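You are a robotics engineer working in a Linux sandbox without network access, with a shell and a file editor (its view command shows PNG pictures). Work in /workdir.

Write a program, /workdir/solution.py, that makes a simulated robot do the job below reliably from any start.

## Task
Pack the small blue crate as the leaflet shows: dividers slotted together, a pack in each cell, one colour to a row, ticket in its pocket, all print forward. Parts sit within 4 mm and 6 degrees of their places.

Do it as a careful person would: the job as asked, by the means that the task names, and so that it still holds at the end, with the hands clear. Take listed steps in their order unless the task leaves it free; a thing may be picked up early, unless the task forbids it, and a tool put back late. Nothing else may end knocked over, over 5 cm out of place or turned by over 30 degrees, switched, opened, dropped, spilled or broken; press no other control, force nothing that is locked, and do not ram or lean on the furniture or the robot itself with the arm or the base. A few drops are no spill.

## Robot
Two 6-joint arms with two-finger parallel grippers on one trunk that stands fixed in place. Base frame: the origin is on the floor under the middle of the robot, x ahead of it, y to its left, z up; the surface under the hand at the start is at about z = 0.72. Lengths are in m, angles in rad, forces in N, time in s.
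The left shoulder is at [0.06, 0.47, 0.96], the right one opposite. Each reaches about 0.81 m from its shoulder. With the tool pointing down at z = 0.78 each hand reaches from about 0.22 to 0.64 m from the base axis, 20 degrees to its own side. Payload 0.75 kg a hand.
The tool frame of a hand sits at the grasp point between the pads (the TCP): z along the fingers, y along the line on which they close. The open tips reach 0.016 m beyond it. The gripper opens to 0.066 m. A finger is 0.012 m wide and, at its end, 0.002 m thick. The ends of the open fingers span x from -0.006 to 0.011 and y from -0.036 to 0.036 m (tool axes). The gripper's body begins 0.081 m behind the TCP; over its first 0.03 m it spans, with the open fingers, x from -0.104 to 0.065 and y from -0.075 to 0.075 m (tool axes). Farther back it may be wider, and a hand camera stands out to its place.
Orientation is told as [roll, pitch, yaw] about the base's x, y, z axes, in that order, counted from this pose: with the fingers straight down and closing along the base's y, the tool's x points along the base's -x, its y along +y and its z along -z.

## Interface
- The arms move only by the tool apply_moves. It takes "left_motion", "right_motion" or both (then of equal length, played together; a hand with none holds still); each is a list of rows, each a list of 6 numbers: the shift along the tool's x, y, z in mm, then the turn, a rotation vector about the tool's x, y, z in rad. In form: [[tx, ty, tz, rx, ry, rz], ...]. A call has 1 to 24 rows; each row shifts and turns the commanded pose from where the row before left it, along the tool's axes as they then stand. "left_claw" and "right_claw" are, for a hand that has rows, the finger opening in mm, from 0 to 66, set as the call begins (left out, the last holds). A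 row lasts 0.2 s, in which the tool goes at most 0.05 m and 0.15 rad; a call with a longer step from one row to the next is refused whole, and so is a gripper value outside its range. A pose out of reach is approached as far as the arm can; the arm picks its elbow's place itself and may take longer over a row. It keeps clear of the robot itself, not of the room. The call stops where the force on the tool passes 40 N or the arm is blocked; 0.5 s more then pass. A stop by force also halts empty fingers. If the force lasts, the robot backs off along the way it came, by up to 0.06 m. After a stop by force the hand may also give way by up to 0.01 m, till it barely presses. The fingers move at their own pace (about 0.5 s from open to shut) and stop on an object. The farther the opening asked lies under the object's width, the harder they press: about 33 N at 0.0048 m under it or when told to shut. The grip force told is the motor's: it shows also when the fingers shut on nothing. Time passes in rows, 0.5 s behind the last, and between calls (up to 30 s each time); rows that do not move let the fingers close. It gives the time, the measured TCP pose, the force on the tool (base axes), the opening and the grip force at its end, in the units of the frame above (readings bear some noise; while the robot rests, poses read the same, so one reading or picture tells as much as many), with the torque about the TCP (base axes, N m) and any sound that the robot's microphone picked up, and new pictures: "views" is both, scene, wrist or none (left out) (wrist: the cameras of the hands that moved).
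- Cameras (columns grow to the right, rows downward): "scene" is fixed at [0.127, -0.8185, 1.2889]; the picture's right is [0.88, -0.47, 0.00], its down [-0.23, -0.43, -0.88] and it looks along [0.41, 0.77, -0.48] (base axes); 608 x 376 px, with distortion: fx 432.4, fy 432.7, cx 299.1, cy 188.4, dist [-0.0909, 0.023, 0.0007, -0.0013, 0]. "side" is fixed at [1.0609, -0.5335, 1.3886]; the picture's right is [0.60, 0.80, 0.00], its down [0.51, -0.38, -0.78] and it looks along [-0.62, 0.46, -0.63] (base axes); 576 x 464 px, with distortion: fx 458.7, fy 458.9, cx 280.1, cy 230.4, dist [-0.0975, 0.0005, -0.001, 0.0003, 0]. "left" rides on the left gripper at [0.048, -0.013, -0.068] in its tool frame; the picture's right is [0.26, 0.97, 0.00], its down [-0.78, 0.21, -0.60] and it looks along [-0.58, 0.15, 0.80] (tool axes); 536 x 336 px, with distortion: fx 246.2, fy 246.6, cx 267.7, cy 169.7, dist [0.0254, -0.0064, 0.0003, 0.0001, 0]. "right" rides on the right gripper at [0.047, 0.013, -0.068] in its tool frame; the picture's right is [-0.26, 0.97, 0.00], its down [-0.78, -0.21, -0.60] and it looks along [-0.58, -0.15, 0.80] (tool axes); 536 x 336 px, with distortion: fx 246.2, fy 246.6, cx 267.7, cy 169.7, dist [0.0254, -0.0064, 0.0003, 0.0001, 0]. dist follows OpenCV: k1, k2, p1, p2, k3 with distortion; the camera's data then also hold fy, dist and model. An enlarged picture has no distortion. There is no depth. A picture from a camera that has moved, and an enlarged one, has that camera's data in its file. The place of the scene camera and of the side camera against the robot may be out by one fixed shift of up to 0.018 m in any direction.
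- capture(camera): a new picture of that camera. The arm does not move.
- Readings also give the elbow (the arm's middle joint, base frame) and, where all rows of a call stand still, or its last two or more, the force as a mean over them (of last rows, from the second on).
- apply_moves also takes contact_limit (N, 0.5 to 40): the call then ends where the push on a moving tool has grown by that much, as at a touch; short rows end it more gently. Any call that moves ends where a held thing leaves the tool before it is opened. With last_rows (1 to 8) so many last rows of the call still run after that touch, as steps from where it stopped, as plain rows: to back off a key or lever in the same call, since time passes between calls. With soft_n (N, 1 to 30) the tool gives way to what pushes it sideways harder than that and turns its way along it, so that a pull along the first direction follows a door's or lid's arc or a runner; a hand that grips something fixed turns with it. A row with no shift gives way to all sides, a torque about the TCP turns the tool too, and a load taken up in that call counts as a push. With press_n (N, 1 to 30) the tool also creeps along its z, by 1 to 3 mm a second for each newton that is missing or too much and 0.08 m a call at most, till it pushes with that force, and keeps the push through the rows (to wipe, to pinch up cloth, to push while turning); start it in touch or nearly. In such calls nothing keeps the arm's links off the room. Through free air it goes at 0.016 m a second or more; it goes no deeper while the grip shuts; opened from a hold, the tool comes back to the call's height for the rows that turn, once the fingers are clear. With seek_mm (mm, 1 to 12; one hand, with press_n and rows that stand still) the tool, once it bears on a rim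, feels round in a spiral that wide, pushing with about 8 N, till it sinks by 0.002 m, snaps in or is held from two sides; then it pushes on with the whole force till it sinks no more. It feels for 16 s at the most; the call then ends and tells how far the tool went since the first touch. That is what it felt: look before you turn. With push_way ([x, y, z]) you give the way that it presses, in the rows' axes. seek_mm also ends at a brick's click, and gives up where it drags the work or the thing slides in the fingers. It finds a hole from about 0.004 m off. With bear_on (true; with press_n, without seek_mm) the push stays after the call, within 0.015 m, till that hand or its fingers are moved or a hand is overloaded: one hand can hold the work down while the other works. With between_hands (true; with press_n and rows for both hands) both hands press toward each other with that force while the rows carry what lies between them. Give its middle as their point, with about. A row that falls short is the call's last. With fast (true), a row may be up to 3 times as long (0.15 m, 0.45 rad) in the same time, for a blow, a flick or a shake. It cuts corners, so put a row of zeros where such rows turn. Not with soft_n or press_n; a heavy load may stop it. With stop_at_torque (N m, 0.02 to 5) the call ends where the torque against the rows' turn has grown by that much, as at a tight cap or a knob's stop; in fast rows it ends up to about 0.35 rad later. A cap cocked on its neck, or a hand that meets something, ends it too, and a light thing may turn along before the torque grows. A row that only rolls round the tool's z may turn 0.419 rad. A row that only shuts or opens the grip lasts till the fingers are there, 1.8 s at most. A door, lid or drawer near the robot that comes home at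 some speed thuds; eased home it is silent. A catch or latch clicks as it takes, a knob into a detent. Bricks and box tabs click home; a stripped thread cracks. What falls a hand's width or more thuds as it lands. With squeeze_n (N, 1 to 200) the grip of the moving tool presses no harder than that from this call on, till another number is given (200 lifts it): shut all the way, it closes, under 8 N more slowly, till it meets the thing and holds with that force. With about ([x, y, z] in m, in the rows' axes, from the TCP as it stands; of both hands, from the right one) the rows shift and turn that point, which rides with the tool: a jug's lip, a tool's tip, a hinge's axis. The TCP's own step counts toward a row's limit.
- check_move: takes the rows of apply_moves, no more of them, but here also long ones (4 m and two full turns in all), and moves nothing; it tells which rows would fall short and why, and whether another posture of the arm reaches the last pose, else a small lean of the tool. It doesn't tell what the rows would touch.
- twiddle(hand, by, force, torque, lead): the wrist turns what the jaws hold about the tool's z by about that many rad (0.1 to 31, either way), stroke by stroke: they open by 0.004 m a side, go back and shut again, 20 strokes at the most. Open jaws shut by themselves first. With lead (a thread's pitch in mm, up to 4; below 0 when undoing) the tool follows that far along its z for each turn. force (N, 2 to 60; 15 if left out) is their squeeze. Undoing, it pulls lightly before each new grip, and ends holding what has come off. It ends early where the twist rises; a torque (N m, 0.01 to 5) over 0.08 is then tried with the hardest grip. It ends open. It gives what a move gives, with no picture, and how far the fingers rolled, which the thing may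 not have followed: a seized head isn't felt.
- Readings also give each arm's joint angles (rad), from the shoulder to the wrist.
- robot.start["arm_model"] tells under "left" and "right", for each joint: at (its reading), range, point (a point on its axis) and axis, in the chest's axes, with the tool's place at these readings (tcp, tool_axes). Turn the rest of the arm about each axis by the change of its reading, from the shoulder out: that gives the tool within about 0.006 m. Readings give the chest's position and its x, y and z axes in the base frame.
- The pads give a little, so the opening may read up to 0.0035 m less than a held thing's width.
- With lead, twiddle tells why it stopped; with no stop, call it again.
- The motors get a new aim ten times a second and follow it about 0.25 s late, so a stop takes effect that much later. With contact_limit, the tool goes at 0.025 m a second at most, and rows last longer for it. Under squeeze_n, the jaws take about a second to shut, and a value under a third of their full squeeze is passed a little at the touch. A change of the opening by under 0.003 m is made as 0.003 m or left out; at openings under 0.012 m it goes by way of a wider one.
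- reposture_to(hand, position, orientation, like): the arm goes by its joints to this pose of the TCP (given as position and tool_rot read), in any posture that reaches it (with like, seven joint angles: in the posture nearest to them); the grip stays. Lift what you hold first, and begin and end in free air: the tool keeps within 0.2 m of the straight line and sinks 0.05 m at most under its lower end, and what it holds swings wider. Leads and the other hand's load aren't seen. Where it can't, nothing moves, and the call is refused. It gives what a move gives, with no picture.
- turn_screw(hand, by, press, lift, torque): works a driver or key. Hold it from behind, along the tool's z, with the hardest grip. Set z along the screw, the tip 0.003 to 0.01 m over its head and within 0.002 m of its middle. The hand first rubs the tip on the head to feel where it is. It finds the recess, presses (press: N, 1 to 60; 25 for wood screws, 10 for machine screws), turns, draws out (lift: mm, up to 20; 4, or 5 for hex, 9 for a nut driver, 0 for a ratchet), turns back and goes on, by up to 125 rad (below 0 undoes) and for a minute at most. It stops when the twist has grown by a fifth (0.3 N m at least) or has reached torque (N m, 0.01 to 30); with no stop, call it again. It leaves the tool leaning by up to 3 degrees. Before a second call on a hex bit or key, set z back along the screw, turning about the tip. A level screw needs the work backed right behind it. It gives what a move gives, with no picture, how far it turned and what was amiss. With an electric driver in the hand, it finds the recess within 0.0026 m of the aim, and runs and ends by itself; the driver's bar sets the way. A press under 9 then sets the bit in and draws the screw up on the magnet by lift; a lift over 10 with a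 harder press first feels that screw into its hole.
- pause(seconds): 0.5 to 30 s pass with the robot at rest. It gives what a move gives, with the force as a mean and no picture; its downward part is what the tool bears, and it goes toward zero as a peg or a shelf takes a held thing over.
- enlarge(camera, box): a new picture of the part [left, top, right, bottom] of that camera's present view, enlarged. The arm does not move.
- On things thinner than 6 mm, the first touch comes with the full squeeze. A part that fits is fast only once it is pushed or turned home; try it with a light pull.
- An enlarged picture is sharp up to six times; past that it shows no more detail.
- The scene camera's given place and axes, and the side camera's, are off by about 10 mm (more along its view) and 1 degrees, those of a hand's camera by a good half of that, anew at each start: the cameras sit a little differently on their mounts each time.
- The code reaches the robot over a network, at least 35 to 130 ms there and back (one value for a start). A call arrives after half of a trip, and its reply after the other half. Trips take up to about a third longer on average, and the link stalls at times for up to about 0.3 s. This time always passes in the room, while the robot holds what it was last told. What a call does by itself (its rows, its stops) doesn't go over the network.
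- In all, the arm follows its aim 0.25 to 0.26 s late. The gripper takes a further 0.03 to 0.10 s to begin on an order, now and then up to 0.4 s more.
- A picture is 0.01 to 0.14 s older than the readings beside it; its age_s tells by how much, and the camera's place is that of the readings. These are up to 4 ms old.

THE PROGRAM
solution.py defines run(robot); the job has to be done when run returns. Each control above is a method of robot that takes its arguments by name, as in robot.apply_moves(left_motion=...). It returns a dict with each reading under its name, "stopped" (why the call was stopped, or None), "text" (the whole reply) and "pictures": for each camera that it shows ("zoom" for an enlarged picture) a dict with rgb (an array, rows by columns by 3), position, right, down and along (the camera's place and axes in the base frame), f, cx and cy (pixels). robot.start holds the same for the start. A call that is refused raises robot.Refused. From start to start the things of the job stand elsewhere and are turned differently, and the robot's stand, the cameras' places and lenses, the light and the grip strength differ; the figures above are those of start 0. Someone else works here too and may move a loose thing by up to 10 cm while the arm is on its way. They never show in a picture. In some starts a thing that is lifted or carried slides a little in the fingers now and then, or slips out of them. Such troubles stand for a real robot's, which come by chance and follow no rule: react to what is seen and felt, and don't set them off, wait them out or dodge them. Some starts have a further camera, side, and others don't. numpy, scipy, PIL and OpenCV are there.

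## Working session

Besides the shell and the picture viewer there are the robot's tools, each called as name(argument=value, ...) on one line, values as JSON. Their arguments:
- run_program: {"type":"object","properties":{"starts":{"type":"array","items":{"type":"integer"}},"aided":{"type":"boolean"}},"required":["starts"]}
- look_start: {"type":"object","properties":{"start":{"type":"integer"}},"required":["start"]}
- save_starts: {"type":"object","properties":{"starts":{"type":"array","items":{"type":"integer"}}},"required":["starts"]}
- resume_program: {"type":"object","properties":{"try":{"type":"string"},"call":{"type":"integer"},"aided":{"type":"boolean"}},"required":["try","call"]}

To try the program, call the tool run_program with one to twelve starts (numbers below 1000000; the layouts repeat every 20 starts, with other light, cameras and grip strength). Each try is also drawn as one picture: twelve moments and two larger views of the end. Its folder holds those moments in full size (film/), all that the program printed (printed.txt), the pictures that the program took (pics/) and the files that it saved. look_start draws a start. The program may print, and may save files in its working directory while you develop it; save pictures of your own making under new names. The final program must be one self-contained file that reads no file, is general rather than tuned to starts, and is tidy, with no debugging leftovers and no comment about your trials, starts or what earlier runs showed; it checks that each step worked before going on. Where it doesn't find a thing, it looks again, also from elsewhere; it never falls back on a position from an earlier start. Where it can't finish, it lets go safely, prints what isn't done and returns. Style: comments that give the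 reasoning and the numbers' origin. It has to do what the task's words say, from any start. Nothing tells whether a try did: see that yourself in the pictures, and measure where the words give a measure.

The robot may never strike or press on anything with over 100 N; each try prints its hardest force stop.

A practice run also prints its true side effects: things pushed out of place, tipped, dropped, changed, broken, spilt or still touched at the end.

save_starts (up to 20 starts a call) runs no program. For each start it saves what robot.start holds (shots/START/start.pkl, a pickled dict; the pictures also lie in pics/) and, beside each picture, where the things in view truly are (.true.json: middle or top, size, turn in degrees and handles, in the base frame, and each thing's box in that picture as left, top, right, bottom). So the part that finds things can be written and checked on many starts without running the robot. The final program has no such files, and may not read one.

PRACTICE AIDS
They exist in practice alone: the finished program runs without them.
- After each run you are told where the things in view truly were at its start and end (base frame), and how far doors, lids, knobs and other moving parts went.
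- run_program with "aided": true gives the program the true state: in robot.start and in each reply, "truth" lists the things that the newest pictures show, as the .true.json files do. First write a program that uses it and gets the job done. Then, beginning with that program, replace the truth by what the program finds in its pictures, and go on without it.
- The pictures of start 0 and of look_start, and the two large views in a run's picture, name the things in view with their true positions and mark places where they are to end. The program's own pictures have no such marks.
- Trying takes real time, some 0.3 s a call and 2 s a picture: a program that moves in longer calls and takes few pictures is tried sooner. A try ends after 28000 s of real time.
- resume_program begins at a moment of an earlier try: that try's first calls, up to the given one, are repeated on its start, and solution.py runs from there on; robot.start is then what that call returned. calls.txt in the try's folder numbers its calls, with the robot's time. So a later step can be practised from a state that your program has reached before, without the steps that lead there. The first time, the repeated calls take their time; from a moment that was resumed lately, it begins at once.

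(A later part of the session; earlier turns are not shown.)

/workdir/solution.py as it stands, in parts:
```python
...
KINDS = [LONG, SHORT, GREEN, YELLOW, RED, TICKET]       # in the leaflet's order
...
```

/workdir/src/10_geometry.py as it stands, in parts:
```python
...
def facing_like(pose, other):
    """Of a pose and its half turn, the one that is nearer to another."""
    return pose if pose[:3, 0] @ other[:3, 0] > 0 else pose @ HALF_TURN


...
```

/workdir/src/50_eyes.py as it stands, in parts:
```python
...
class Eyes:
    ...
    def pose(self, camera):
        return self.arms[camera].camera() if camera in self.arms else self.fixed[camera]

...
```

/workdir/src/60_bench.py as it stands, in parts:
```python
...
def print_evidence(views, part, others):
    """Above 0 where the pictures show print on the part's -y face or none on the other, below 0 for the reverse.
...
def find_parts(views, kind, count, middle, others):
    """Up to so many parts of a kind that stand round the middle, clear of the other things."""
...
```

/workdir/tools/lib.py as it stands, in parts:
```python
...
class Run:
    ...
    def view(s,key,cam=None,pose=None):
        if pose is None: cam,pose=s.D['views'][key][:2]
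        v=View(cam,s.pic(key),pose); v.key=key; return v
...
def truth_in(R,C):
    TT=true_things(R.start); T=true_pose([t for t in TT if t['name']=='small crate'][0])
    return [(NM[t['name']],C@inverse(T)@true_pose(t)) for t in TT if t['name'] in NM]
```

```bash
cd /workdir && cat src/70_plan.py exp/debug.py exp/e8.py tools/lib.py tools/ed.py tools/u7.py tools/u8.py
```

```text
# ---------------------------------------------------------------------------
# Planning: the shoulders are far apart, so what a hand reaches decides the way
# ---------------------------------------------------------------------------

Leg = collections.namedtuple("Leg", "arm grip goal")        # grip: the tool's pose in the part's frame
Route = collections.namedtuple("Route", "cost part home legs")

HOVER = TABLE + 0.098       # a part's foot at this height clears the crate's rim by 10 mm,
CARRY = TABLE + 0.165       # and at this one the packs by 23 mm
PINCH = 0.01                # the pads bear about this far beyond the TCP

# Points on the outside of a hand with its fingers a little open: fingers in three steps, rail, camera, block.
HAND = Shape([box((-3, 10), (-9, 9), (8, 16)), box((-10, 15), (-19, 19), (-14, -8)),
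              box((-22, 24), (-30, 30), (-44, -36)), box((-20, 24), (-76, 76), (-100, -78)),
              box((46, 68), (-26, 26), (-86, -68)), box((-114, -70), (-23, 23), (-125, -96))], spacing=12).edges[:, :3]


def pinch_at(place, tilt, shift=0):
    """The tool pinching an upright sheet at a place, leaning and shifted along the sheet toward its own x."""
    return place @ DOWN @ frame([shift, 0, 0], [0, -tilt * DEG, 0]) @ frame([0, 0, -PINCH])


# The crate is slid by its rim, pinched between the grooves and beside the pocket.
RIM_GRIPS = np.array([pinch_at(upright(x, y, 0.072, yaw + flip), tilt)
                      for flip in (0, np.pi) for tilt in range(-36, 37, 18) for side in BOTH
                      for x, y, yaw in ((side * 0.142, 0, np.pi / 2), (0, 0.0805, 0),
                                        (-0.075, side * 0.0805, 0), (0.075, side * 0.0805, 0))])


@functools.cache
def grips_of(kind):
    """The ways to hold a part by its top, and their costs.

    Upright, central and deep is surest. Leaning and shifting gain reach, and a shallow bite leaves room to lean.
    """
    ways = [(flip, tilt, shift, bite) for flip in (0, np.pi) for tilt in range(-48, 49, 12)
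            for shift in {0, 0.022 * np.sign(tilt)} for bite in {kind.bite, kind.bite if kind.is_pack else TICKET.bite}]
    return (np.array([pinch_at(upright(0, 0, kind.height - bite, flip), tilt, shift) for flip, tilt, shift, bite in ways]),
            np.array([(tilt / 28) ** 2 + 0.6 * bool(shift) + (bite < kind.bite) for _, tilt, shift, bite in ways]))


def tool_costs(arm, tools, reserve, solids=()):
    """The cost of tool poses: it rises near a joint's end, and is infinite within the reserve or in a collision."""
    room = arm.room(tools)
    usable = room > reserve
    if solids:
        usable[usable] = ~touches(apply_each(tools[usable], HAND), solids, 2 * MM).any(1)
    return np.where(usable, (np.maximum(0.4 - room, 0) / 0.18) ** 2, np.inf)


def grip_costs(arm, kind, poses, reserve, solids=()):
    """For each of these poses of a part, the cost of lifting it off or setting it down there with each grip."""
    grips, costs = grips_of(kind)
    hovering = poses.copy()
    hovering[..., 2, 3] = HOVER
    return costs + np.maximum(tool_costs(arm, poses[..., None, :, :] @ grips, reserve, solids),
                              tool_costs(arm, hovering[..., None, :, :] @ grips, reserve))


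def aloft(arm, pose, grip):
    """The tool's pose that carries a part high over this place, leaning toward the shoulder as far as reach needs."""
    foot = frame([*pose[:2, 3], CARRY])
    axis = unit(np.cross([0, 0, 1], arm.shoulder - foot[:3, 3]))
    tools = np.array([foot @ frame(turn=axis * lean * DEG) @ frame(turn=pose[:3, :3]) @ grip for lean in range(15)])
    return tools[np.minimum(arm.room(tools), 0.12).argmax()]


class Planner:
    """Chooses the next part, the hands and grips that take it home, and a place for the crate that allows it."""

    def __init__(self, bench, arms):
        self.bench, self.arms = bench, list(arms.values())

    def spots(self):
        """Poses of a pack on the table that both hands reach, and each hand's grip costs there."""
        poses = np.array([upright(x, y, TABLE, yaw * DEG) for x in MAP_X[::2] for y in MAP_Y[::2]
                          if max(np.linalg.norm(arm.shoulder[:2] - [x, y]) for arm in self.arms) < 0.75
                          for yaw in range(0, 360, 20)])
        costs = {arm: grip_costs(arm, RED, poses, 0.14) for arm in self.arms}
        shared = np.all([np.isfinite(cost).any(1) for cost in costs.values()], 0)
        return poses[shared], {arm: cost[shared] for arm, cost in costs.items()}

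    def routes(self, part, home, reserve):
        """The ways to take a part home: in one hand or, for a pack, by standing it on the table for a new grip."""
        bench, kind = self.bench, part.kind
        grips, solids, goal = grips_of(kind)[0], bench.solids(part), bench.crate @ home
        first = {arm: grip_costs(arm, kind, part.pose, reserve, solids) for arm in self.arms}
        for arm, end in itertools.product(self.arms, [goal, goal @ HALF_TURN] if kind in (LONG, SHORT) else [goal]):
            costs = first[arm] + grip_costs(arm, kind, end, reserve, solids)
            yield Route(costs.min(), part, home, [Leg(arm, grips[costs.argmin()], end)])
        if not kind.is_pack:
            return
        last = {arm: grip_costs(arm, kind, goal, reserve, solids) for arm in self.arms}
        spots, there = self.spots
        footprints = apply_each(spots, np.array([[x, y, 0.02] for x in np.linspace(-0.048, 0.048, 5)
                                                 for y in (-0.03, 0, 0.03)]))
        things = [(CRATE_HULL, bench.crate)] + solids
        free = np.flatnonzero(bench.is_bare(footprints).all(1))
        free = free[~touches(footprints[free], things, 0.003).any(1)]
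        crowding = 4 * touches(footprints[free], things, 0.015).mean(1)
        for giver, taker in itertools.product(self.arms, repeat=2) if len(free) else ():
            # Collisions take long to check, so only the spots that are best for reach get that far.
            rough = crowding + (first[giver] + there[giver][free]).min(1) + (there[taker][free] + last[taker]).min(1)
            some = np.argsort(rough)[:30]
            if np.isfinite(rough.min()):
                poses = spots[free[some]]
                down = first[giver] + grip_costs(giver, kind, poses, 0.14, solids)
                up = grip_costs(taker, kind, poses, 0.14, solids) + last[taker]
                costs = 5 + crowding[some] + down.min(1) + up.min(1)
                best = costs.argmin()
                yield Route(costs[best], part, home, [Leg(giver, grips[down[best].argmin()], poses[best]),
                                                      Leg(taker, grips[up[best].argmin()], goal)])

    def next_route(self, kind, reserve):
        """The cheapest way to fill the kind's vacant place that is hardest to reach, or None."""
        home = max(self.bench.vacant(kind), key=lambda home: min(
            np.linalg.norm((self.bench.crate @ home)[:3, 3] - arm.shoulder) for arm in self.arms))
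        routes = [route for part in self.bench.loose(kind) for route in self.routes(part, home, reserve)]
        return min((route for route in routes if np.isfinite(route.cost)), key=lambda route: route.cost, default=None)

    def works_out(self, crate, kinds, reserve):
        """Whether all loose parts of these kinds could be taken home with the crate in this pose."""
        bench = self.bench
        try:
            self.bench = copy.copy(bench)
            self.bench.parts = [copy.copy(part) for part in bench.parts]
            self.bench.set_crate(crate)
            for kind in kinds:
                while self.bench.loose(kind):
                    route = self.next_route(kind, reserve)
                    if route is None:
                        return False
                    route.part.pose, route.part.home = crate @ route.home, route.home
            return True
        finally:
            self.bench = bench

    def crate_paths(self):
        """The slides that keep the crate on bare table, shortest first, each as three poses on the way."""
        start = self.bench.crate
        steps = np.array(list(itertools.product(np.arange(-12, 6) * 0.012, np.arange(-10, 11) * 0.012,
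                                                np.arange(-6, 7) * 8 * DEG)))
        steps = steps[np.argsort(np.linalg.norm(steps * [1, 1, 0.15], axis=1))[1:]]
        paths = np.array([[upright(*start[:2, 3] + share * step[:2], TABLE, yaw_of(start) + share * step[2])
                           for share in (0.33, 0.67, 1)] for step in steps])
        rim = CRATE_HULL.edges[CRATE_HULL.edges[:, 2] > 0.085, :3]
        outlines = apply_each(paths, rim[::3] * [1.03, 1.08, 0.5])
        loose = [(part.kind.solid, part.pose) for part in self.bench.parts if part.home is None]
        return paths[(self.bench.is_bare(outlines) & ~touches(outlines, loose, 0.005)).all((1, 2))]

    def crate_shift(self, kinds):
        """The shortest slide of the crate after which the parts of these kinds can be taken home, or None."""
        bench, paths = self.bench, self.crate_paths()
        for kind in kinds:
            # A card can't be stood down for the other hand, so its place has to be in reach of the one that gets it.
            arms = [arm for arm in self.arms if kind.is_pack or any(
                np.isfinite(grip_costs(arm, kind, part.pose, 0.1)).any() for part in bench.loose(kind))]
            for home in bench.vacant(kind) if arms else ():
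                costs = [grip_costs(arm, kind, paths[:, -1] @ home, 0.17) for arm in arms]
                paths = paths[np.isfinite(costs).any((0, 2))]
        for path in paths[np.unique(np.geomspace(1, len(paths), 40).astype(int)) - 1] if len(paths) else ():
            # A pull whose line passes near the crate's middle twists the pinch least.
            pull = unit(apply(inverse(bench.crate), path[-1, :3, 3]))
            twisting = 20 * abs(np.cross(RIM_GRIPS[:, :3, 3], pull)[:, 2]) + 6 * (1 + RIM_GRIPS[:, 2, 2])
            tools = np.array([raised(bench.crate, 0.06), *path, raised(path[-1], 0.06)])[:, None] @ RIM_GRIPS
            costs = {arm: twisting + tool_costs(arm, tools, 0.1).max(0)
                     + tool_costs(arm, bench.crate @ RIM_GRIPS, 0.1, bench.part_solids()) for arm in self.arms}
            arm = min(costs, key=lambda arm: costs[arm].min())
            if np.isfinite(costs[arm].min()) and self.works_out(path[-1], kinds, 0.17):
                return Leg(arm, RIM_GRIPS[costs[arm].argmin()], path[-1])
        return None

import pickle, time, traceback
DBG=dict(calls=[],fits=[],views={},ev=[]); _n=[0]
def _sh(M): v=untwist(M); return ' '.join('%.1f'%x for x in np.r_[v[:3]*1000,np.degrees(v[3:])])
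def _name(s):
    for k,v in globals().items():
        if v is s: return k
        if getattr(v,'shape',None) is s: return k+'.shape'
        if getattr(v,'solid',None) is s: return k+'.solid'
def say(*a): print('[%d]'%_n[0],*a)
def _wrap(owner,name):
    def deco(f):
        old=owner[name] if isinstance(owner,dict) else getattr(owner,name)
        new=lambda *a,**k:f(old,*a,**k)
        if isinstance(owner,dict): owner[name]=new
        else: setattr(owner,name,new)
    return deco
@_wrap(Link,'call')
def _(old,s,name,**k):
    r=old(s,name,**k); _n[0]+=1
    DBG['calls'].append((_n[0],name,k,{a:b for a,b in r.items() if a!='pictures'}))
    if r.get('stopped'): say('STOPPED',r['stopped'])
    for l in r['text'].split('\n'):
        if 'sound' in l or 'heard' in l: say('SOUND',l)
    return r
@_wrap(View,'__init__')
def _(old,s,camera,picture,pose):
    old(s,camera,picture,pose); s.n=_n[0]; s.key=(0,camera)
@_wrap(Eyes,'look')
def _(old,s,camera,*a,**k):
    v=old(s,camera,*a,**k); v.key=(_n[0],'zoom' if DBG['calls'][-1][1]=='enlarge' else camera); DBG['views'][v.key]=(camera,v.pose.copy(),{h:a.tool() for h,a in s.arms.items()}); return v
@_wrap(globals(),'fit')
def _(old,views,shape,pose,spread,reaches,others=(),outline_only=False):
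    F=old(views,shape,pose,spread,reaches,others,outline_only)
    DBG['fits'].append(dict(n=_n[0],views=[(v.key,v.camera,v.pose.copy()) for v in views],shape=_name(shape),pose=pose,spread=spread,reaches=reaches,others=[(_name(s),p) for s,p in others],outline_only=outline_only,out=F.pose,share=F.share,count=F.count))
    return F
def dump(): pickle.dump(DBG,open('dbg.pkl','wb'))
@_wrap(Link,'__init__')
def _(old,s,robot):
    old(s,robot); DBG['start']={a:b for a,b in robot.start.items() if a!='pictures'}; DBG['cams']=list(robot.start['pictures'])
def run(robot):
    L=Link(robot); arms={h:Arm(L,h) for h in('right','left')}; E=Eyes(L,arms)
    try:
        C=E.first_sight(); C,views=E.calibrate(C,np.random.default_rng(0)); say('crate',_sh(C),len(views))
        DBG['crate']=C; DBG['errors']={h:a.errors for h,a in arms.items()}; DBG['cal']=[(v.key,v.camera,v.pose) for v in views]
        for h in('left','right'):
            A=arms[h]; DBG[h]=[]
            for dy,hd,el in((.22,180,55),(.42,180,55),(.42,90,55),(.22,90,60)):
                E.aim(A,np.array([C[0,3]-.02,C[1,3]+dy*A.outward,.82]),hd*DEG*A.outward,.36,el*DEG); DBG[h].append(E.look(h).key)
            if h=='left': E.park(A)
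        if C[0,3]>.54:
            A.set_fingers(14); DBG['hand']=[]; c=E.pose('scene')[:3,3]; p=np.array([.38,-.15,1.]); w=np.arctan2(*(p-c)[1::-1])
            for k in range(3):
                A.travel(upright(*p,w+k*np.pi/2)@DOWN); DBG['hand'].append(E.look('scene',p+np.array([[0,0,-.03],[0,0,.16]])).key)
    finally: dump()
import glob,pickle,json,time,sys,types
for _f in sorted(glob.glob('/workdir/src/*.py')): exec(compile(open(_f).read(),_f,'exec'))
np.set_printoptions(precision=2,suppress=True,linewidth=190)
I4=np.eye(4)
def sh(M): v=untwist(M); return np.round(np.r_[v[:3]*1000,np.degrees(v[3:])],2)
def told(p):
    U,_,V=np.linalg.svd(np.column_stack([p['right'],p['down'],p['along']])); return frame(p['position'],U@V)
def loadpic(f):
    p=json.load(open(f[:-4]+'.json')); p['rgb']=cv2.imread(f)[...,::-1].copy(); return p
def draw(view,fits,s=1.5,txt=''):
    im=cv2.resize(view.rgb.astype(np.uint8),None,fx=s,fy=s,interpolation=cv2.INTER_CUBIC)
    for F in fits:
        if F is None: continue
        k=np.array([v is view for v in F.edges.view],bool)
        for p,e in zip(view.project(apply(F.pose,F.edges.points[k])),F.matched[k]): cv2.circle(im,tuple(np.round(((p+.5)*s-.5)*8).astype(int)),8,(0,255,0) if e else (255,0,255),-1,cv2.LINE_AA,3)
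    cv2.putText(im,txt,(3,14),0,.5,(0,255,255),1)
    return im
def grid(ims,cols,f='/workdir/v/a.png'):
    h=max(i.shape[0] for i in ims); w=max(i.shape[1] for i in ims)
    P=[np.pad(i,((0,h-i.shape[0]),(0,w-i.shape[1]),(0,0))) for i in ims]
    while len(P)%cols: P.append(np.zeros_like(P[0]))
    cv2.imwrite(f,np.vstack([np.hstack(P[i:i+cols]) for i in range(0,len(P),cols)])[...,::-1])
def true_things(s):
    th={}
    for f in glob.glob(f'/workdir/shots/{s%20}/pics/*.true.json'):
        for t in json.load(open(f))['things']: th[(t['name'],tuple(t['centre']))]=t
    return list(th.values())
def true_pose(t):
    return frame([*t['centre'][:2],t['foot_top_z'][0]],[0,0,t['yaw']*DEG])@frame([0,.0045*(t['name']=='small crate'),0])
class Run:
    def __init__(s,name):
        s.dir=sorted(glob.glob(f'/workdir/runs/*{name}'))[-1]; s.start=int(s.dir.split('start')[1]); s.D=pickle.load(open(s.dir+'/dbg.pkl','rb')); s.calls=s.D['calls']; s.fits=s.D['fits']
    def pic(s,key):
        if key[0]==0: return loadpic(f'{s.dir}/pics/000_{key[1]}.png')
        fs=sorted((int(f.split('/')[-1].split('_')[0]),f) for f in glob.glob(s.dir+'/pics/*.png')); fs=[f for n,f in fs if n]
        f=fs[list(s.D['views']).index(key)]; assert key[1] in f.split('/')[-1]; return loadpic(f)
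    def view(s,key,cam=None,pose=None):
        if pose is None: cam,pose=s.D['views'][key][:2]
        v=View(cam,s.pic(key),pose); v.key=key; return v
    def refit(s,f,**k):
        views=[s.view(*v) for v in f['views']]
        a=dict(shape=eval(f['shape']),pose=f['pose'],spread=f['spread'],reaches=f['reaches'],others=[(eval(n),p) for n,p in f['others'] if n],outline_only=f['outline_only']); a.update(k)
        return views,fit(views,**a)
class Replay:
    Refused=KeyError
    def __init__(s,R):
        s.R=R; s.i=0
        s.start=dict(R.D.get('start') or pickle.load(open(f'/workdir/shots/{R.start%20}/start.pkl','rb')))
        if 'start' in R.D: s.start['pictures']={c:R.pic((0,c)) for c in R.D['cams']}
    def nxt(s,name):
        C=s.R.calls
        if name=='apply_moves':
            if s.i<len(C) and C[s.i][1]==name: s.i+=1
            return dict(C[s.i-1][3],stopped=None)
        while C[s.i][1]=='apply_moves': s.i+=1
        n,nm,k,r=C[s.i]; s.i+=1; c='zoom' if nm=='enlarge' else k['camera']
        return dict(r,pictures={c:s.R.pic((n,c))})
    def __getattr__(s,name): return lambda **k:s.nxt(name)
NM={'long divider':LONG,'short divider':SHORT,'garlic pack':GREEN,'salted pack':YELLOW,'chilli pack':RED,'order ticket':TICKET}
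def truth_in(R,C):
    TT=true_things(R.start); T=true_pose([t for t in TT if t['name']=='small crate'][0])
    return [(NM[t['name']],C@inverse(T)@true_pose(t)) for t in TT if t['name'] in NM]
def sub(f,*pairs):
    f=f if '/' in f else __import__('glob').glob(f'/workdir/src/{f}*')[0]; s=open(f).read()
    for a,b in zip(pairs[::2],pairs[1::2]):
        assert s.count(a)==1,(s.count(a),a); s=s.replace(a,b)
    open(f,'w').write(s)
def between(f,a,b,new):
    f=f if '/' in f else __import__('glob').glob(f'/workdir/src/{f}*')[0]; s=open(f).read()
    assert s.count(a)==1,(s.count(a),a); i=s.index(a); j=s.index(b,i+1) if b else len(s)
    open(f,'w').write(s[:i]+new+s[j:])
from lib import *
for nm in sys.argv[1:]:
    R=Run(nm); L=Link(Replay(R)); arms={h:Arm(L,h) for h in('right','left')}; E=Eyes(L,arms)
    for h in arms: arms[h].errors=R.D['errors'][h]
    B=Bench(E); B.crate=R.D['crate']; B.parts=[Part(k,p) for k,p in truth_in(R,B.crate)]
    B.map_table([R.view(k) for k in R.D['left']+R.D['right']]+[R.view(*k) for k in R.D['cal']])
    P=Planner(B,arms); t=time.time(); s=nm
    for n,k in enumerate(KINDS):
        if not P.works_out(B.crate,KINDS if n==0 else [k],.1):
            leg=P.crate_shift(KINDS[n:]) or P.crate_shift([k])
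            if leg: s+=f'\n  shift {leg.arm.side} {sh(leg.grip)[:3]} {(sh(leg.goal)-sh(B.crate))[[0,1,5]]} {time.time()-t:.0f}s'; B.set_crate(leg.goal)
        while B.loose(k):
            r=P.next_route(k,.07); r.part.pose,r.part.home=B.crate@r.home,r.home
            s+=f" {k.name[:1]}:"+'>'.join(f"{l.arm.side[0].upper()}{-np.degrees(np.arcsin(l.grip[2,0])):+.0f}" for l in r.legs)+f"({r.cost:.0f})"
    print(s)
from lib import *
for nm in sys.argv[1:]:
    R=Run(nm); L=Link(Replay(R)); arms={h:Arm(L,h) for h in('right','left')}; E=Eyes(L,arms)
    for h in arms: arms[h].errors=R.D['errors'][h]
    bench=B=Bench(E); start=B.crate=R.D['crate']; B.parts=[Part(k,p) for k,p in truth_in(R,B.crate)]
    B.map_table([R.view(k) for k in R.D['left']+R.D['right']]+[R.view(*k) for k in R.D['cal']])
    steps = np.array(list(itertools.product(np.arange(-10, 5) * 0.015, np.arange(-8, 9) * 0.015,np.arange(-4, 5) * 12 * DEG)))
    steps = steps[np.argsort(np.linalg.norm(steps * [1, 1, 0.12], axis=1))[1:]]
    paths = np.array([[upright(*start[:2, 3] + share * step[:2], TABLE, yaw_of(start) + share * step[2]) for share in (0.33, 0.67, 1)] for step in steps])
    outline = apply_each(paths, CRATE_HULL.edges[CRATE_HULL.edges[:, 2] > 0.085, :3][::3] * [1.04, 1.1, 0.5])
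    k=(bench.is_bare(outline) & ~touches(outline, B.part_solids(), 0.005)).all((1, 2)); paths=paths[k]; steps=steps[k]; print(nm,len(paths),steps.min(0),steps.max(0),arms['right'].errors[0])
    for kind in KINDS:
        print(kind.name,[[round(float(grip_costs(a,kind,p.pose,.1,B.solids(p)).min()),1) for a in arms.values()] for p in B.loose(kind)])
        for home in kind.homes:
            print('   ',[(int(np.isfinite(c).sum()),round(float(c.min()),1),(steps[c.argmin()]/[MM,MM,DEG]).round()) for a in arms.values() for c in[grip_costs(a,kind,paths[:,-1]@home,.15).min(1)]])
    M=np.array([[np.isfinite(grip_costs(a,kind,paths[:,-1]@home,.13)).any(1) for a in arms.values()] for kind in KINDS for home in kind.homes])
    for i in np.flatnonzero(M[:4,0].all(0)): print((steps[i]/[MM,MM,DEG]).round(),''.join('-RLB'[r+2*l] for r,l in M[:,:,i]))
```

View /workdir/start0/pics/000_side.png

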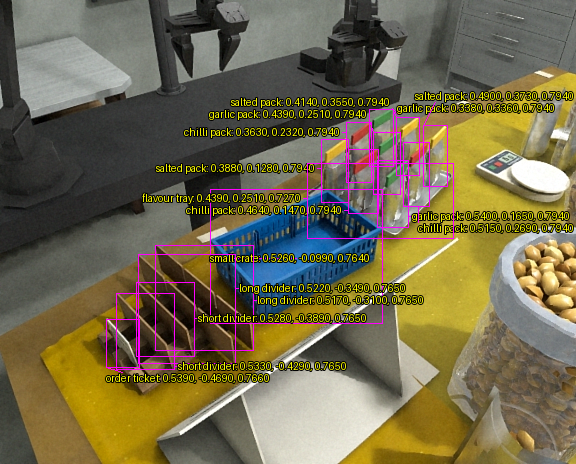

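```bash
cd /workdir && ls runs runs/011_start0 runs/011_start0/film shots | head -80; cat shots/0/pics/*side*.true.json | head -c 1500; cat /tmp/p.py; cat tools/t3.py tools/u5.py tools/mont.py
```

```text
runs:
002_start1
003_start10
004_start14
005_start14
006_start1
006_start10
006_start12
006_start16
006_start4
006_start9
007_start4
008_start0
009_start25
009_start4
009_start48
010_start20
010_start23
010_start38
010_start45
010_start50
010_start59
010_start71
010_start82
011_start0
011_start11
011_start12
011_start15
011_start3
011_start5

runs/011_start0:
calls.txt
dbg.pkl
film
film.png
pics
printed.txt
solution.py

runs/011_start0/film:
00_0s.png
01_16s.png
02_21s.png
03_34s.png
04_49s.png
05_65s.png
06_73s.png
07_89s.png
08_102s.png
09_140s.png
10_150s.png
11_160s.png

shots:
0
1
10
11
12
13
14
15
16
17
18
19
2
3
4
5
6
7
8
9
{"time_s": 0.0, "things": [{"name": "small crate", "centre": [0.526, -0.099, 0.764], "size": [0.292, 0.178, 0.088], "yaw": -92.0, "tilt": 0, "foot_top_z": [0.72, 0.808], "box": [210, 189, 382, 323]}, {"name": "long divider", "centre": [0.517, -0.31, 0.765], "size": [0.274, 0.003, 0.07], "yaw": 8.0, "tilt": 0, "foot_top_z": [0.73, 0.8], "box": [155, 245, 253, 350]}, {"name": "short divider", "centre": [0.528, -0.389, 0.765], "size": [0.151, 0.003, 0.07], "yaw": 8.0, "tilt": 0, "foot_top_z": [0.73, 0.8], "box": [136, 282, 194, 356]}, {"name": "long divider", "centre": [0.522, -0.349, 0.765], "size": [0.274, 0.003, 0.07], "yaw": 8.0, "tilt": 0, "foot_top_z": [0.73, 0.8], "box": [138, 254, 235, 363]}, {"name": "short divider", "centre": [0.533, -0.429, 0.765], "size": [0.151, 0.003, 0.07], "yaw": 8.0, "tilt": 0, "foot_top_z": [0.73, 0.8], "box": [116, 293, 174, 369]}, {"name": "order ticket", "centre": [0.539, -0.469, 0.766], "size": [0.068, 0.002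, 0.072], "yaw": 8.0, "tilt": 1, "foot_top_z": [0.73, 0.802], "box": [106, 319, 139, 367]}, {"name": "garlic pack", "centre": [0.439, 0.251, 0.794], "size": [0.087, 0.042, 0.136], "yaw": -78.0, "tilt": 0, "foot_top_z": [0.726, 0.862], "box": [373, 132, 400, 194]}, {"name": "garlic pack", "centre": [0.54, 0.165, 0.794], "size": [0.087, 0.042, 0.136], "yaw": -76.0, "tilt": 0, "foot_top_z": [0.726, 0.862], "box": [377, 160, 408, 227]}, {"name": "garlic pack", "centre": [0.338, 0.336, 0.794], "size": [0.087, 0.042, 0.136], "yaw": -79.0, "tilimport sys; sys.path.insert(0,'/workdir/tools')
from lib import *
import lib
on=Planner.next_route
def nr(s,k,r):
    x=on(s,k,r)
    if x is None: print('   fail',sh(s.bench.crate)[[0,1,5]],k.name,len(s.bench.loose(k)),r)
    return x
Planner.next_route=nr
exec(open('/workdir/tools/u7.py').read())
from lib import *
import lib
old=lib.least_squares; st={}
def ls(f,x,**k):
    r=old(f,x,**k); m=r.fun[:-51].reshape(-1,6); print('  ',np.linalg.norm(m,axis=1).round(1),r.nfev); st['x']=r.x; return r
lib.least_squares=ls
of=lib.fit_camera; S=[]
def fc(*a): F=of(*a); S.append(F.share); return F
lib.fit_camera=fc
for nm in sys.argv[1:]:
    st.clear(); R=Run(nm); L=Link(Replay(R)); arms={h:Arm(L,h) for h in('right','left')}; E=Eyes(L,arms); t=time.time()
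    T=true_pose([t for t in true_things(R.start) if t['name']=='small crate'][0])
    try: C=E.calibrate(E.first_sight(),np.random.default_rng(0)); print(nm,sh(inverse(T)@C),time.time()-t,np.sum(S[-44:-22]).round(2),np.sum(S[-22:]).round(2),abs(st['x'][3:]).max())
    except Trouble as e: print(e)
from lib import *
import lib
ofs=lib.fit_standing; log=[]
def fs(views,kind,pose,*a):
    F=ofs(views,kind,pose,*a); log.append((F,min(np.linalg.norm(F.pose[:2,3]-p[:2,3]) for k,p in T if k is kind))); return F
lib.fit_standing=fs
ims=[]; out={}
for nm in sys.argv[1:]:
    R=Run(nm); C=R.D['crate']; T=truth_in(R,C); t=time.time()
    views=[R.view(k) for k in R.D['left']+R.D['right']]; cal=[R.view(*k) for k in R.D['cal']]
    parts=[]; print(nm)
    for k in KINDS:
        log.clear(); oth=[(CRATE_WALLS,C)]+[(p.kind.solid,p.pose) for p in parts]
        new=find_parts(views,k,len(k.homes),C[:2,3],.62,oth); parts+=new
        print('  ',k.name,len(new),' '.join(f"{F.share:.2f}/{F.count}{'*' if d<.012 else ''}" for F,d in log),'| print',[round(float(print_evidence(views,k,facing_like(p.pose,[q for kk,q in T if kk is k][0]),oth))*100,1) for p in new] if k not in(LONG,SHORT) else '')
    t1=time.time(); B=map_table(views+cal,C,[(CRATE_HULL,C)]+[(p.kind.solid,p.pose) for p in parts]); print('  ',round(t1-t),round(time.time()-t1))
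    im=cv2.resize(np.dstack([B*200,B*200,B*60]).astype(np.uint8),None,fx=3,fy=3,interpolation=0)
    for s,p in [(CRATE_WALLS,C)]+[(p.kind.solid,p.pose) for p in parts]:
        for q in apply(p,s.edges[::3,:3]): cv2.circle(im,(int((q[1]+.6)/.002+1),int((q[0]-.1)/.002+1)),1,(255,0,0),-1)
    ims.append(im[::-1,::-1]); out[nm]=(C,[(KINDS.index(p.kind),p.pose) for p in parts],B)
grid(ims,3); pickle.dump(out,open('tools/bench.pkl','wb'))
import sys,cv2,numpy as np
out=sys.argv[1]; cols=int(sys.argv[2]); sc=float(sys.argv[3])
ims=[cv2.imread(f) for f in sys.argv[4:]]
h=max(i.shape[0] for i in ims); w=max(i.shape[1] for i in ims)
P=[]
for f,i in zip(sys.argv[4:],ims):
    p=np.zeros((h,w,3),np.uint8); p[:i.shape[0],:i.shape[1]]=i
    p=cv2.resize(p,None,fx=sc,fy=sc,interpolation=cv2.INTER_AREA if sc<1 else cv2.INTER_CUBIC)
    cv2.putText(p,f.split('/')[-1][:-4],(3,14),0,0.45,(0,255,255),1)
    P.append(p)
while len(P)%cols: P.append(np.zeros_like(P[0]))
cv2.imwrite(out,np.vstack([np.hstack(P[i:i+cols]) for i in range(0,len(P),cols)]))
```

```bash
cd /workdir && cat exp/e6.py | head -50; head -12 runs/011_start0/calls.txt | cut -c1-200; tail -3 runs/011_start0/calls.txt | cut -c1-200; python - <<'E'
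import pickle
D=pickle.load(open('/workdir/runs/011_start0/dbg.pkl','rb')); print(len(D['calls'])); print(D['calls'][0][3]['text'])
E
```

```text
import pickle
DOWN=np.diag([-1.,1,-1,1]); GAIN=.6
class Link:
    def __init__(s,robot): s.robot=robot; s.reply=robot.start
    def call(s,n,**k):
        s.reply=getattr(s.robot,n)(**k)
        if s.reply['stopped']: print('STOP',s.reply['stopped'])
        return s.reply
def run(robot):
    L=Link(robot); l=Arm(L,'left'); A=Arm(L,'right'); rng=np.random.default_rng(1); LOG=[]
    def line(A,G,step):
        P=A.read_pose(); d=G[:3,3]-P[:3,3]; w=rotation_vector(G[:3,:3]@P[:3,:3].T); n=int(max(np.linalg.norm(d),np.linalg.norm(w)/3)/step)+1
        return [A.backward(frame(P[:3,3]+d*t,rotation(w*t)@P[:3,:3]))[0] for t in np.arange(1,n+1)/n]
    l.follow(line(l,frame([.3,.5,1.05])@DOWN,FAST))
    for i in range(24):
        while 1:
            G=frame([rng.uniform(.3,.45),rng.uniform(-.3,.0),.9],rotation([0,0,rng.uniform(-.3,1.8)])@rotation([0,rng.uniform(-.3,.1),0]))@DOWN
            if A.backward(raised(G,.05))[1]: break
        mode=i%4
        A.follow(line(A,raised(G,.04),FAST))
        q=A.backward(G)[0]; E=[]
        if mode<3:
            for k in range(6):
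                A.follow(line(A,G,SLOW),rest=[4,4,12][mode],hold=mode!=1); E.append(np.r_[A.angles()-q,A.read_pose()[:3,3]-G[:3,3]])
        else:
            A.follow(line(A,G,SLOW)); b=np.zeros(6)
            for k in range(6):
                c=q+A.lead(q,np.zeros(6))+b; f=A.lead(q,np.ones(6))-A.lead(q,np.zeros(6))
                cs=[A.forward(c+s*np.array([1,1,-1,1,1,1])*np.maximum(f+a,0)) for a,s in zip(np.linspace(.012,-.004,24),[1,1,-1,-1]*6)]
                A.send(cs+[A.forward(c)]); e=A.angles()-q; b-=e*.8; E.append(np.r_[e,A.read_pose()[:3,3]-G[:3,3]])
        for k in range(1,5):
            H=raised(G,-.008*k); A.follow(line(A,H,CREEP),rest=[4,4,12,4][mode],hold=mode!=1); E.append(np.r_[A.angles()-A.backward(H)[0],A.read_pose()[:3,3]-H[:3,3]])
        LOG.append((mode,np.array(E),A.lead_errors.copy()))
    pickle.dump(LOG,open('log.pkl','wb'))
1 4.0 s apply_moves
2 10.6 s apply_moves
3 12.8 s apply_moves
4 12.8 s capture
5 16.0 s apply_moves
6 16.1 s capture
7 21.1 s apply_moves
8 21.1 s capture
9 26.1 s apply_moves
10 26.2 s capture
11 31.0 s apply_moves
12 31.0 s capture
65 156.6 s capture
66 159.6 s apply_moves
67 159.7 s capture
67
time_s: 4.0
left_position: [0.3231, 0.5487, 1.0596]
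left_tool_rot: [-0.011, 0.01, 0.002]
left_contact_force: [-1.3, -1.1, -1.9]
left_moment: [-0.04, 0.08, 0.02]
left_grip_width: 0.066
left_grip_force: 0.0
left_joint angles: [-0.295, -0.271, 0.0, 1.861, 0.007, 1.566, -0.293]
left_elbow: [0.038, 0.4629, 1.2651]
right_position: [0.2681, -0.1099, 1.0669]
right_tool_rot: [-0.01, 0.007, 0.0]
right_contact_force: [-0.1, -0.2, -0.8]
right_moment: [0.07, -0.09, 0.0]
right_grip_width: 0.066
right_grip_force: 0.0
right_joint angles: [1.047, 0.204, 0.0, 1.283, 0.0, 1.667, 1.045]
right_elbow: [0.12, -0.3671, 1.242]
left joints allow a turn about the tool's z of: [2.618, -3.316]
chest position: [-0.0, -0.0002, 0.9599]
chest axes: [[1.0, 0.0, 0.0], [0.0, 1.0, 0.0], [0.0, 0.0, 1.0]]
```

```bash
cd /workdir && sed -i 's/try: C=E.calibrate(E.first_sight(),np.random.default_rng(0));/try: C=E.calibrate(E.first_sight(),np.random.default_rng(0))[0];/' tools/t3.py && cat > tools/u5.py <<'E'
from lib import *
import lib
ofs=lib.fit_standing; log=[]
def fs(views,kind,pose,*a):
    F=ofs(views,kind,pose,*a); log.append((F,min(np.linalg.norm(F.pose[:2,3]-p[:2,3]) for k,p in T if k is kind))); return F
lib.fit_standing=fs
for nm in sys.argv[1:]:
    R=Run(nm); C=R.D['crate']; T=truth_in(R,C); t=time.time()
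    views=[R.view(k) for k in R.D['left']+R.D['right']]
    parts=[]; print(nm)
    for k in KINDS:
        log.clear(); oth=[(CRATE_WALLS,C)]+[(p.kind.solid,p.pose) for p in parts]
        new=find_parts(views,k,len(k.homes),C[:2,3],oth); parts+=new
        print('  ',k.name,len(new),' '.join(f"{F.share:.2f}/{F.count}{'*' if d<.012 else ''}" for F,d in log if F.share>.35 or d<.012))
    for p in parts: p.pose=facing_like(p.pose,[q for kk,q in T if kk is p.kind][0])
    print('  ',round(time.time()-t),[round(float(print_evidence(views,p,[(CRATE_WALLS,C)]+[(o.kind.solid,o.pose) for o in parts if o is not p])),1) for p in parts[4:]])
E
(python tools/t3.py 011_start3 011_start11 011_start0 | grep start) & python tools/u5.py 011_start3 011_start11 011_start0 011_start5; wait
```

```text
011_start3
   long divider 2 0.80/552* 0.83/500*
   short divider 2 0.84/364* 0.82/333*
   green pack 3 0.90/262* 0.84/246* 0.89/97* 0.64/25
   yellow pack 3 0.93/287* 0.88/238* 0.93/230*
   red pack 3 0.77/299* 0.88/174* 0.90/185*
   ticket 1 0.86/115*
   10 [0.8, 0.5, -0.2, 0.5, 0.9, 0.5, 0.5, 0.6, 0.1, 0.5]
011_start11
   long divider 2 0.63/492* 0.79/629* 0.44/301 0.46/273 0.42/231 0.42/242 0.52/257 0.40/248 0.38/166
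   short divider 2 0.83/314* 0.87/279*
   green pack 3 0.77/233* 0.89/270* 0.72/209*
   yellow pack 3 0.88/354* 0.82/244* 0.89/235*
   red pack 3 0.82/296* 0.90/318* 0.85/232*
   ticket 1 0.78/124*
   12 [0.3, 0.3, 0.5, 0.4, 0.8, 0.5, 0.3, 0.5, 0.3, -0.0]
011_start0
   long divider 2 0.73/523* 0.67/405* 0.49/372 0.52/364 0.59/262 0.47/213 0.43/225 0.44/279
   short divider 2 0.88/375* 0.78/342*
   green pack 3 0.77/224* 0.87/234* 0.85/110*
   yellow pack 3 0.92/271* 0.92/248* 0.93/177*
   red pack 3 0.89/324* 0.83/249* 0.88/108*
   ticket 1 0.80/108*
   12 [0.3, 0.5, 0.3, 0.7, 0.5, 0.4, 0.4, 0.8, 0.1, 0.2]
011_start5
   long divider 2 0.84/428* 0.75/417*
   short divider 2 0.86/346* 0.86/310*
   green pack 3 0.74/244* 0.68/190* 0.70/197*
   yellow pack 3 0.64/253* 0.72/217* 0.70/176* 0.47/106 0.39/90
   red pack 3 0.60/186* 0.63/234* 0.67/139*
   ticket 1 0.89/177*
   13 [0.7, 0.3, 0.3, 0.6, 0.5, 0.9, 0.6, 0.5, 0.6, 0.5]
011_start3 [ 0.75  3.59  0.    0.    0.   -0.4 ] 26.965325117111206 15.59 14.9 1.0387520890985986
011_start11 [ 2.43 -0.62  0.    0.    0.   -0.01] 26.85976243019104 13.65 12.98 1.0647337732316744
011_start0 [ 4.56 -5.67  0.    0.    0.   -0.38] 21.150625467300415 14.44 13.91 1.6574282006982426
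```

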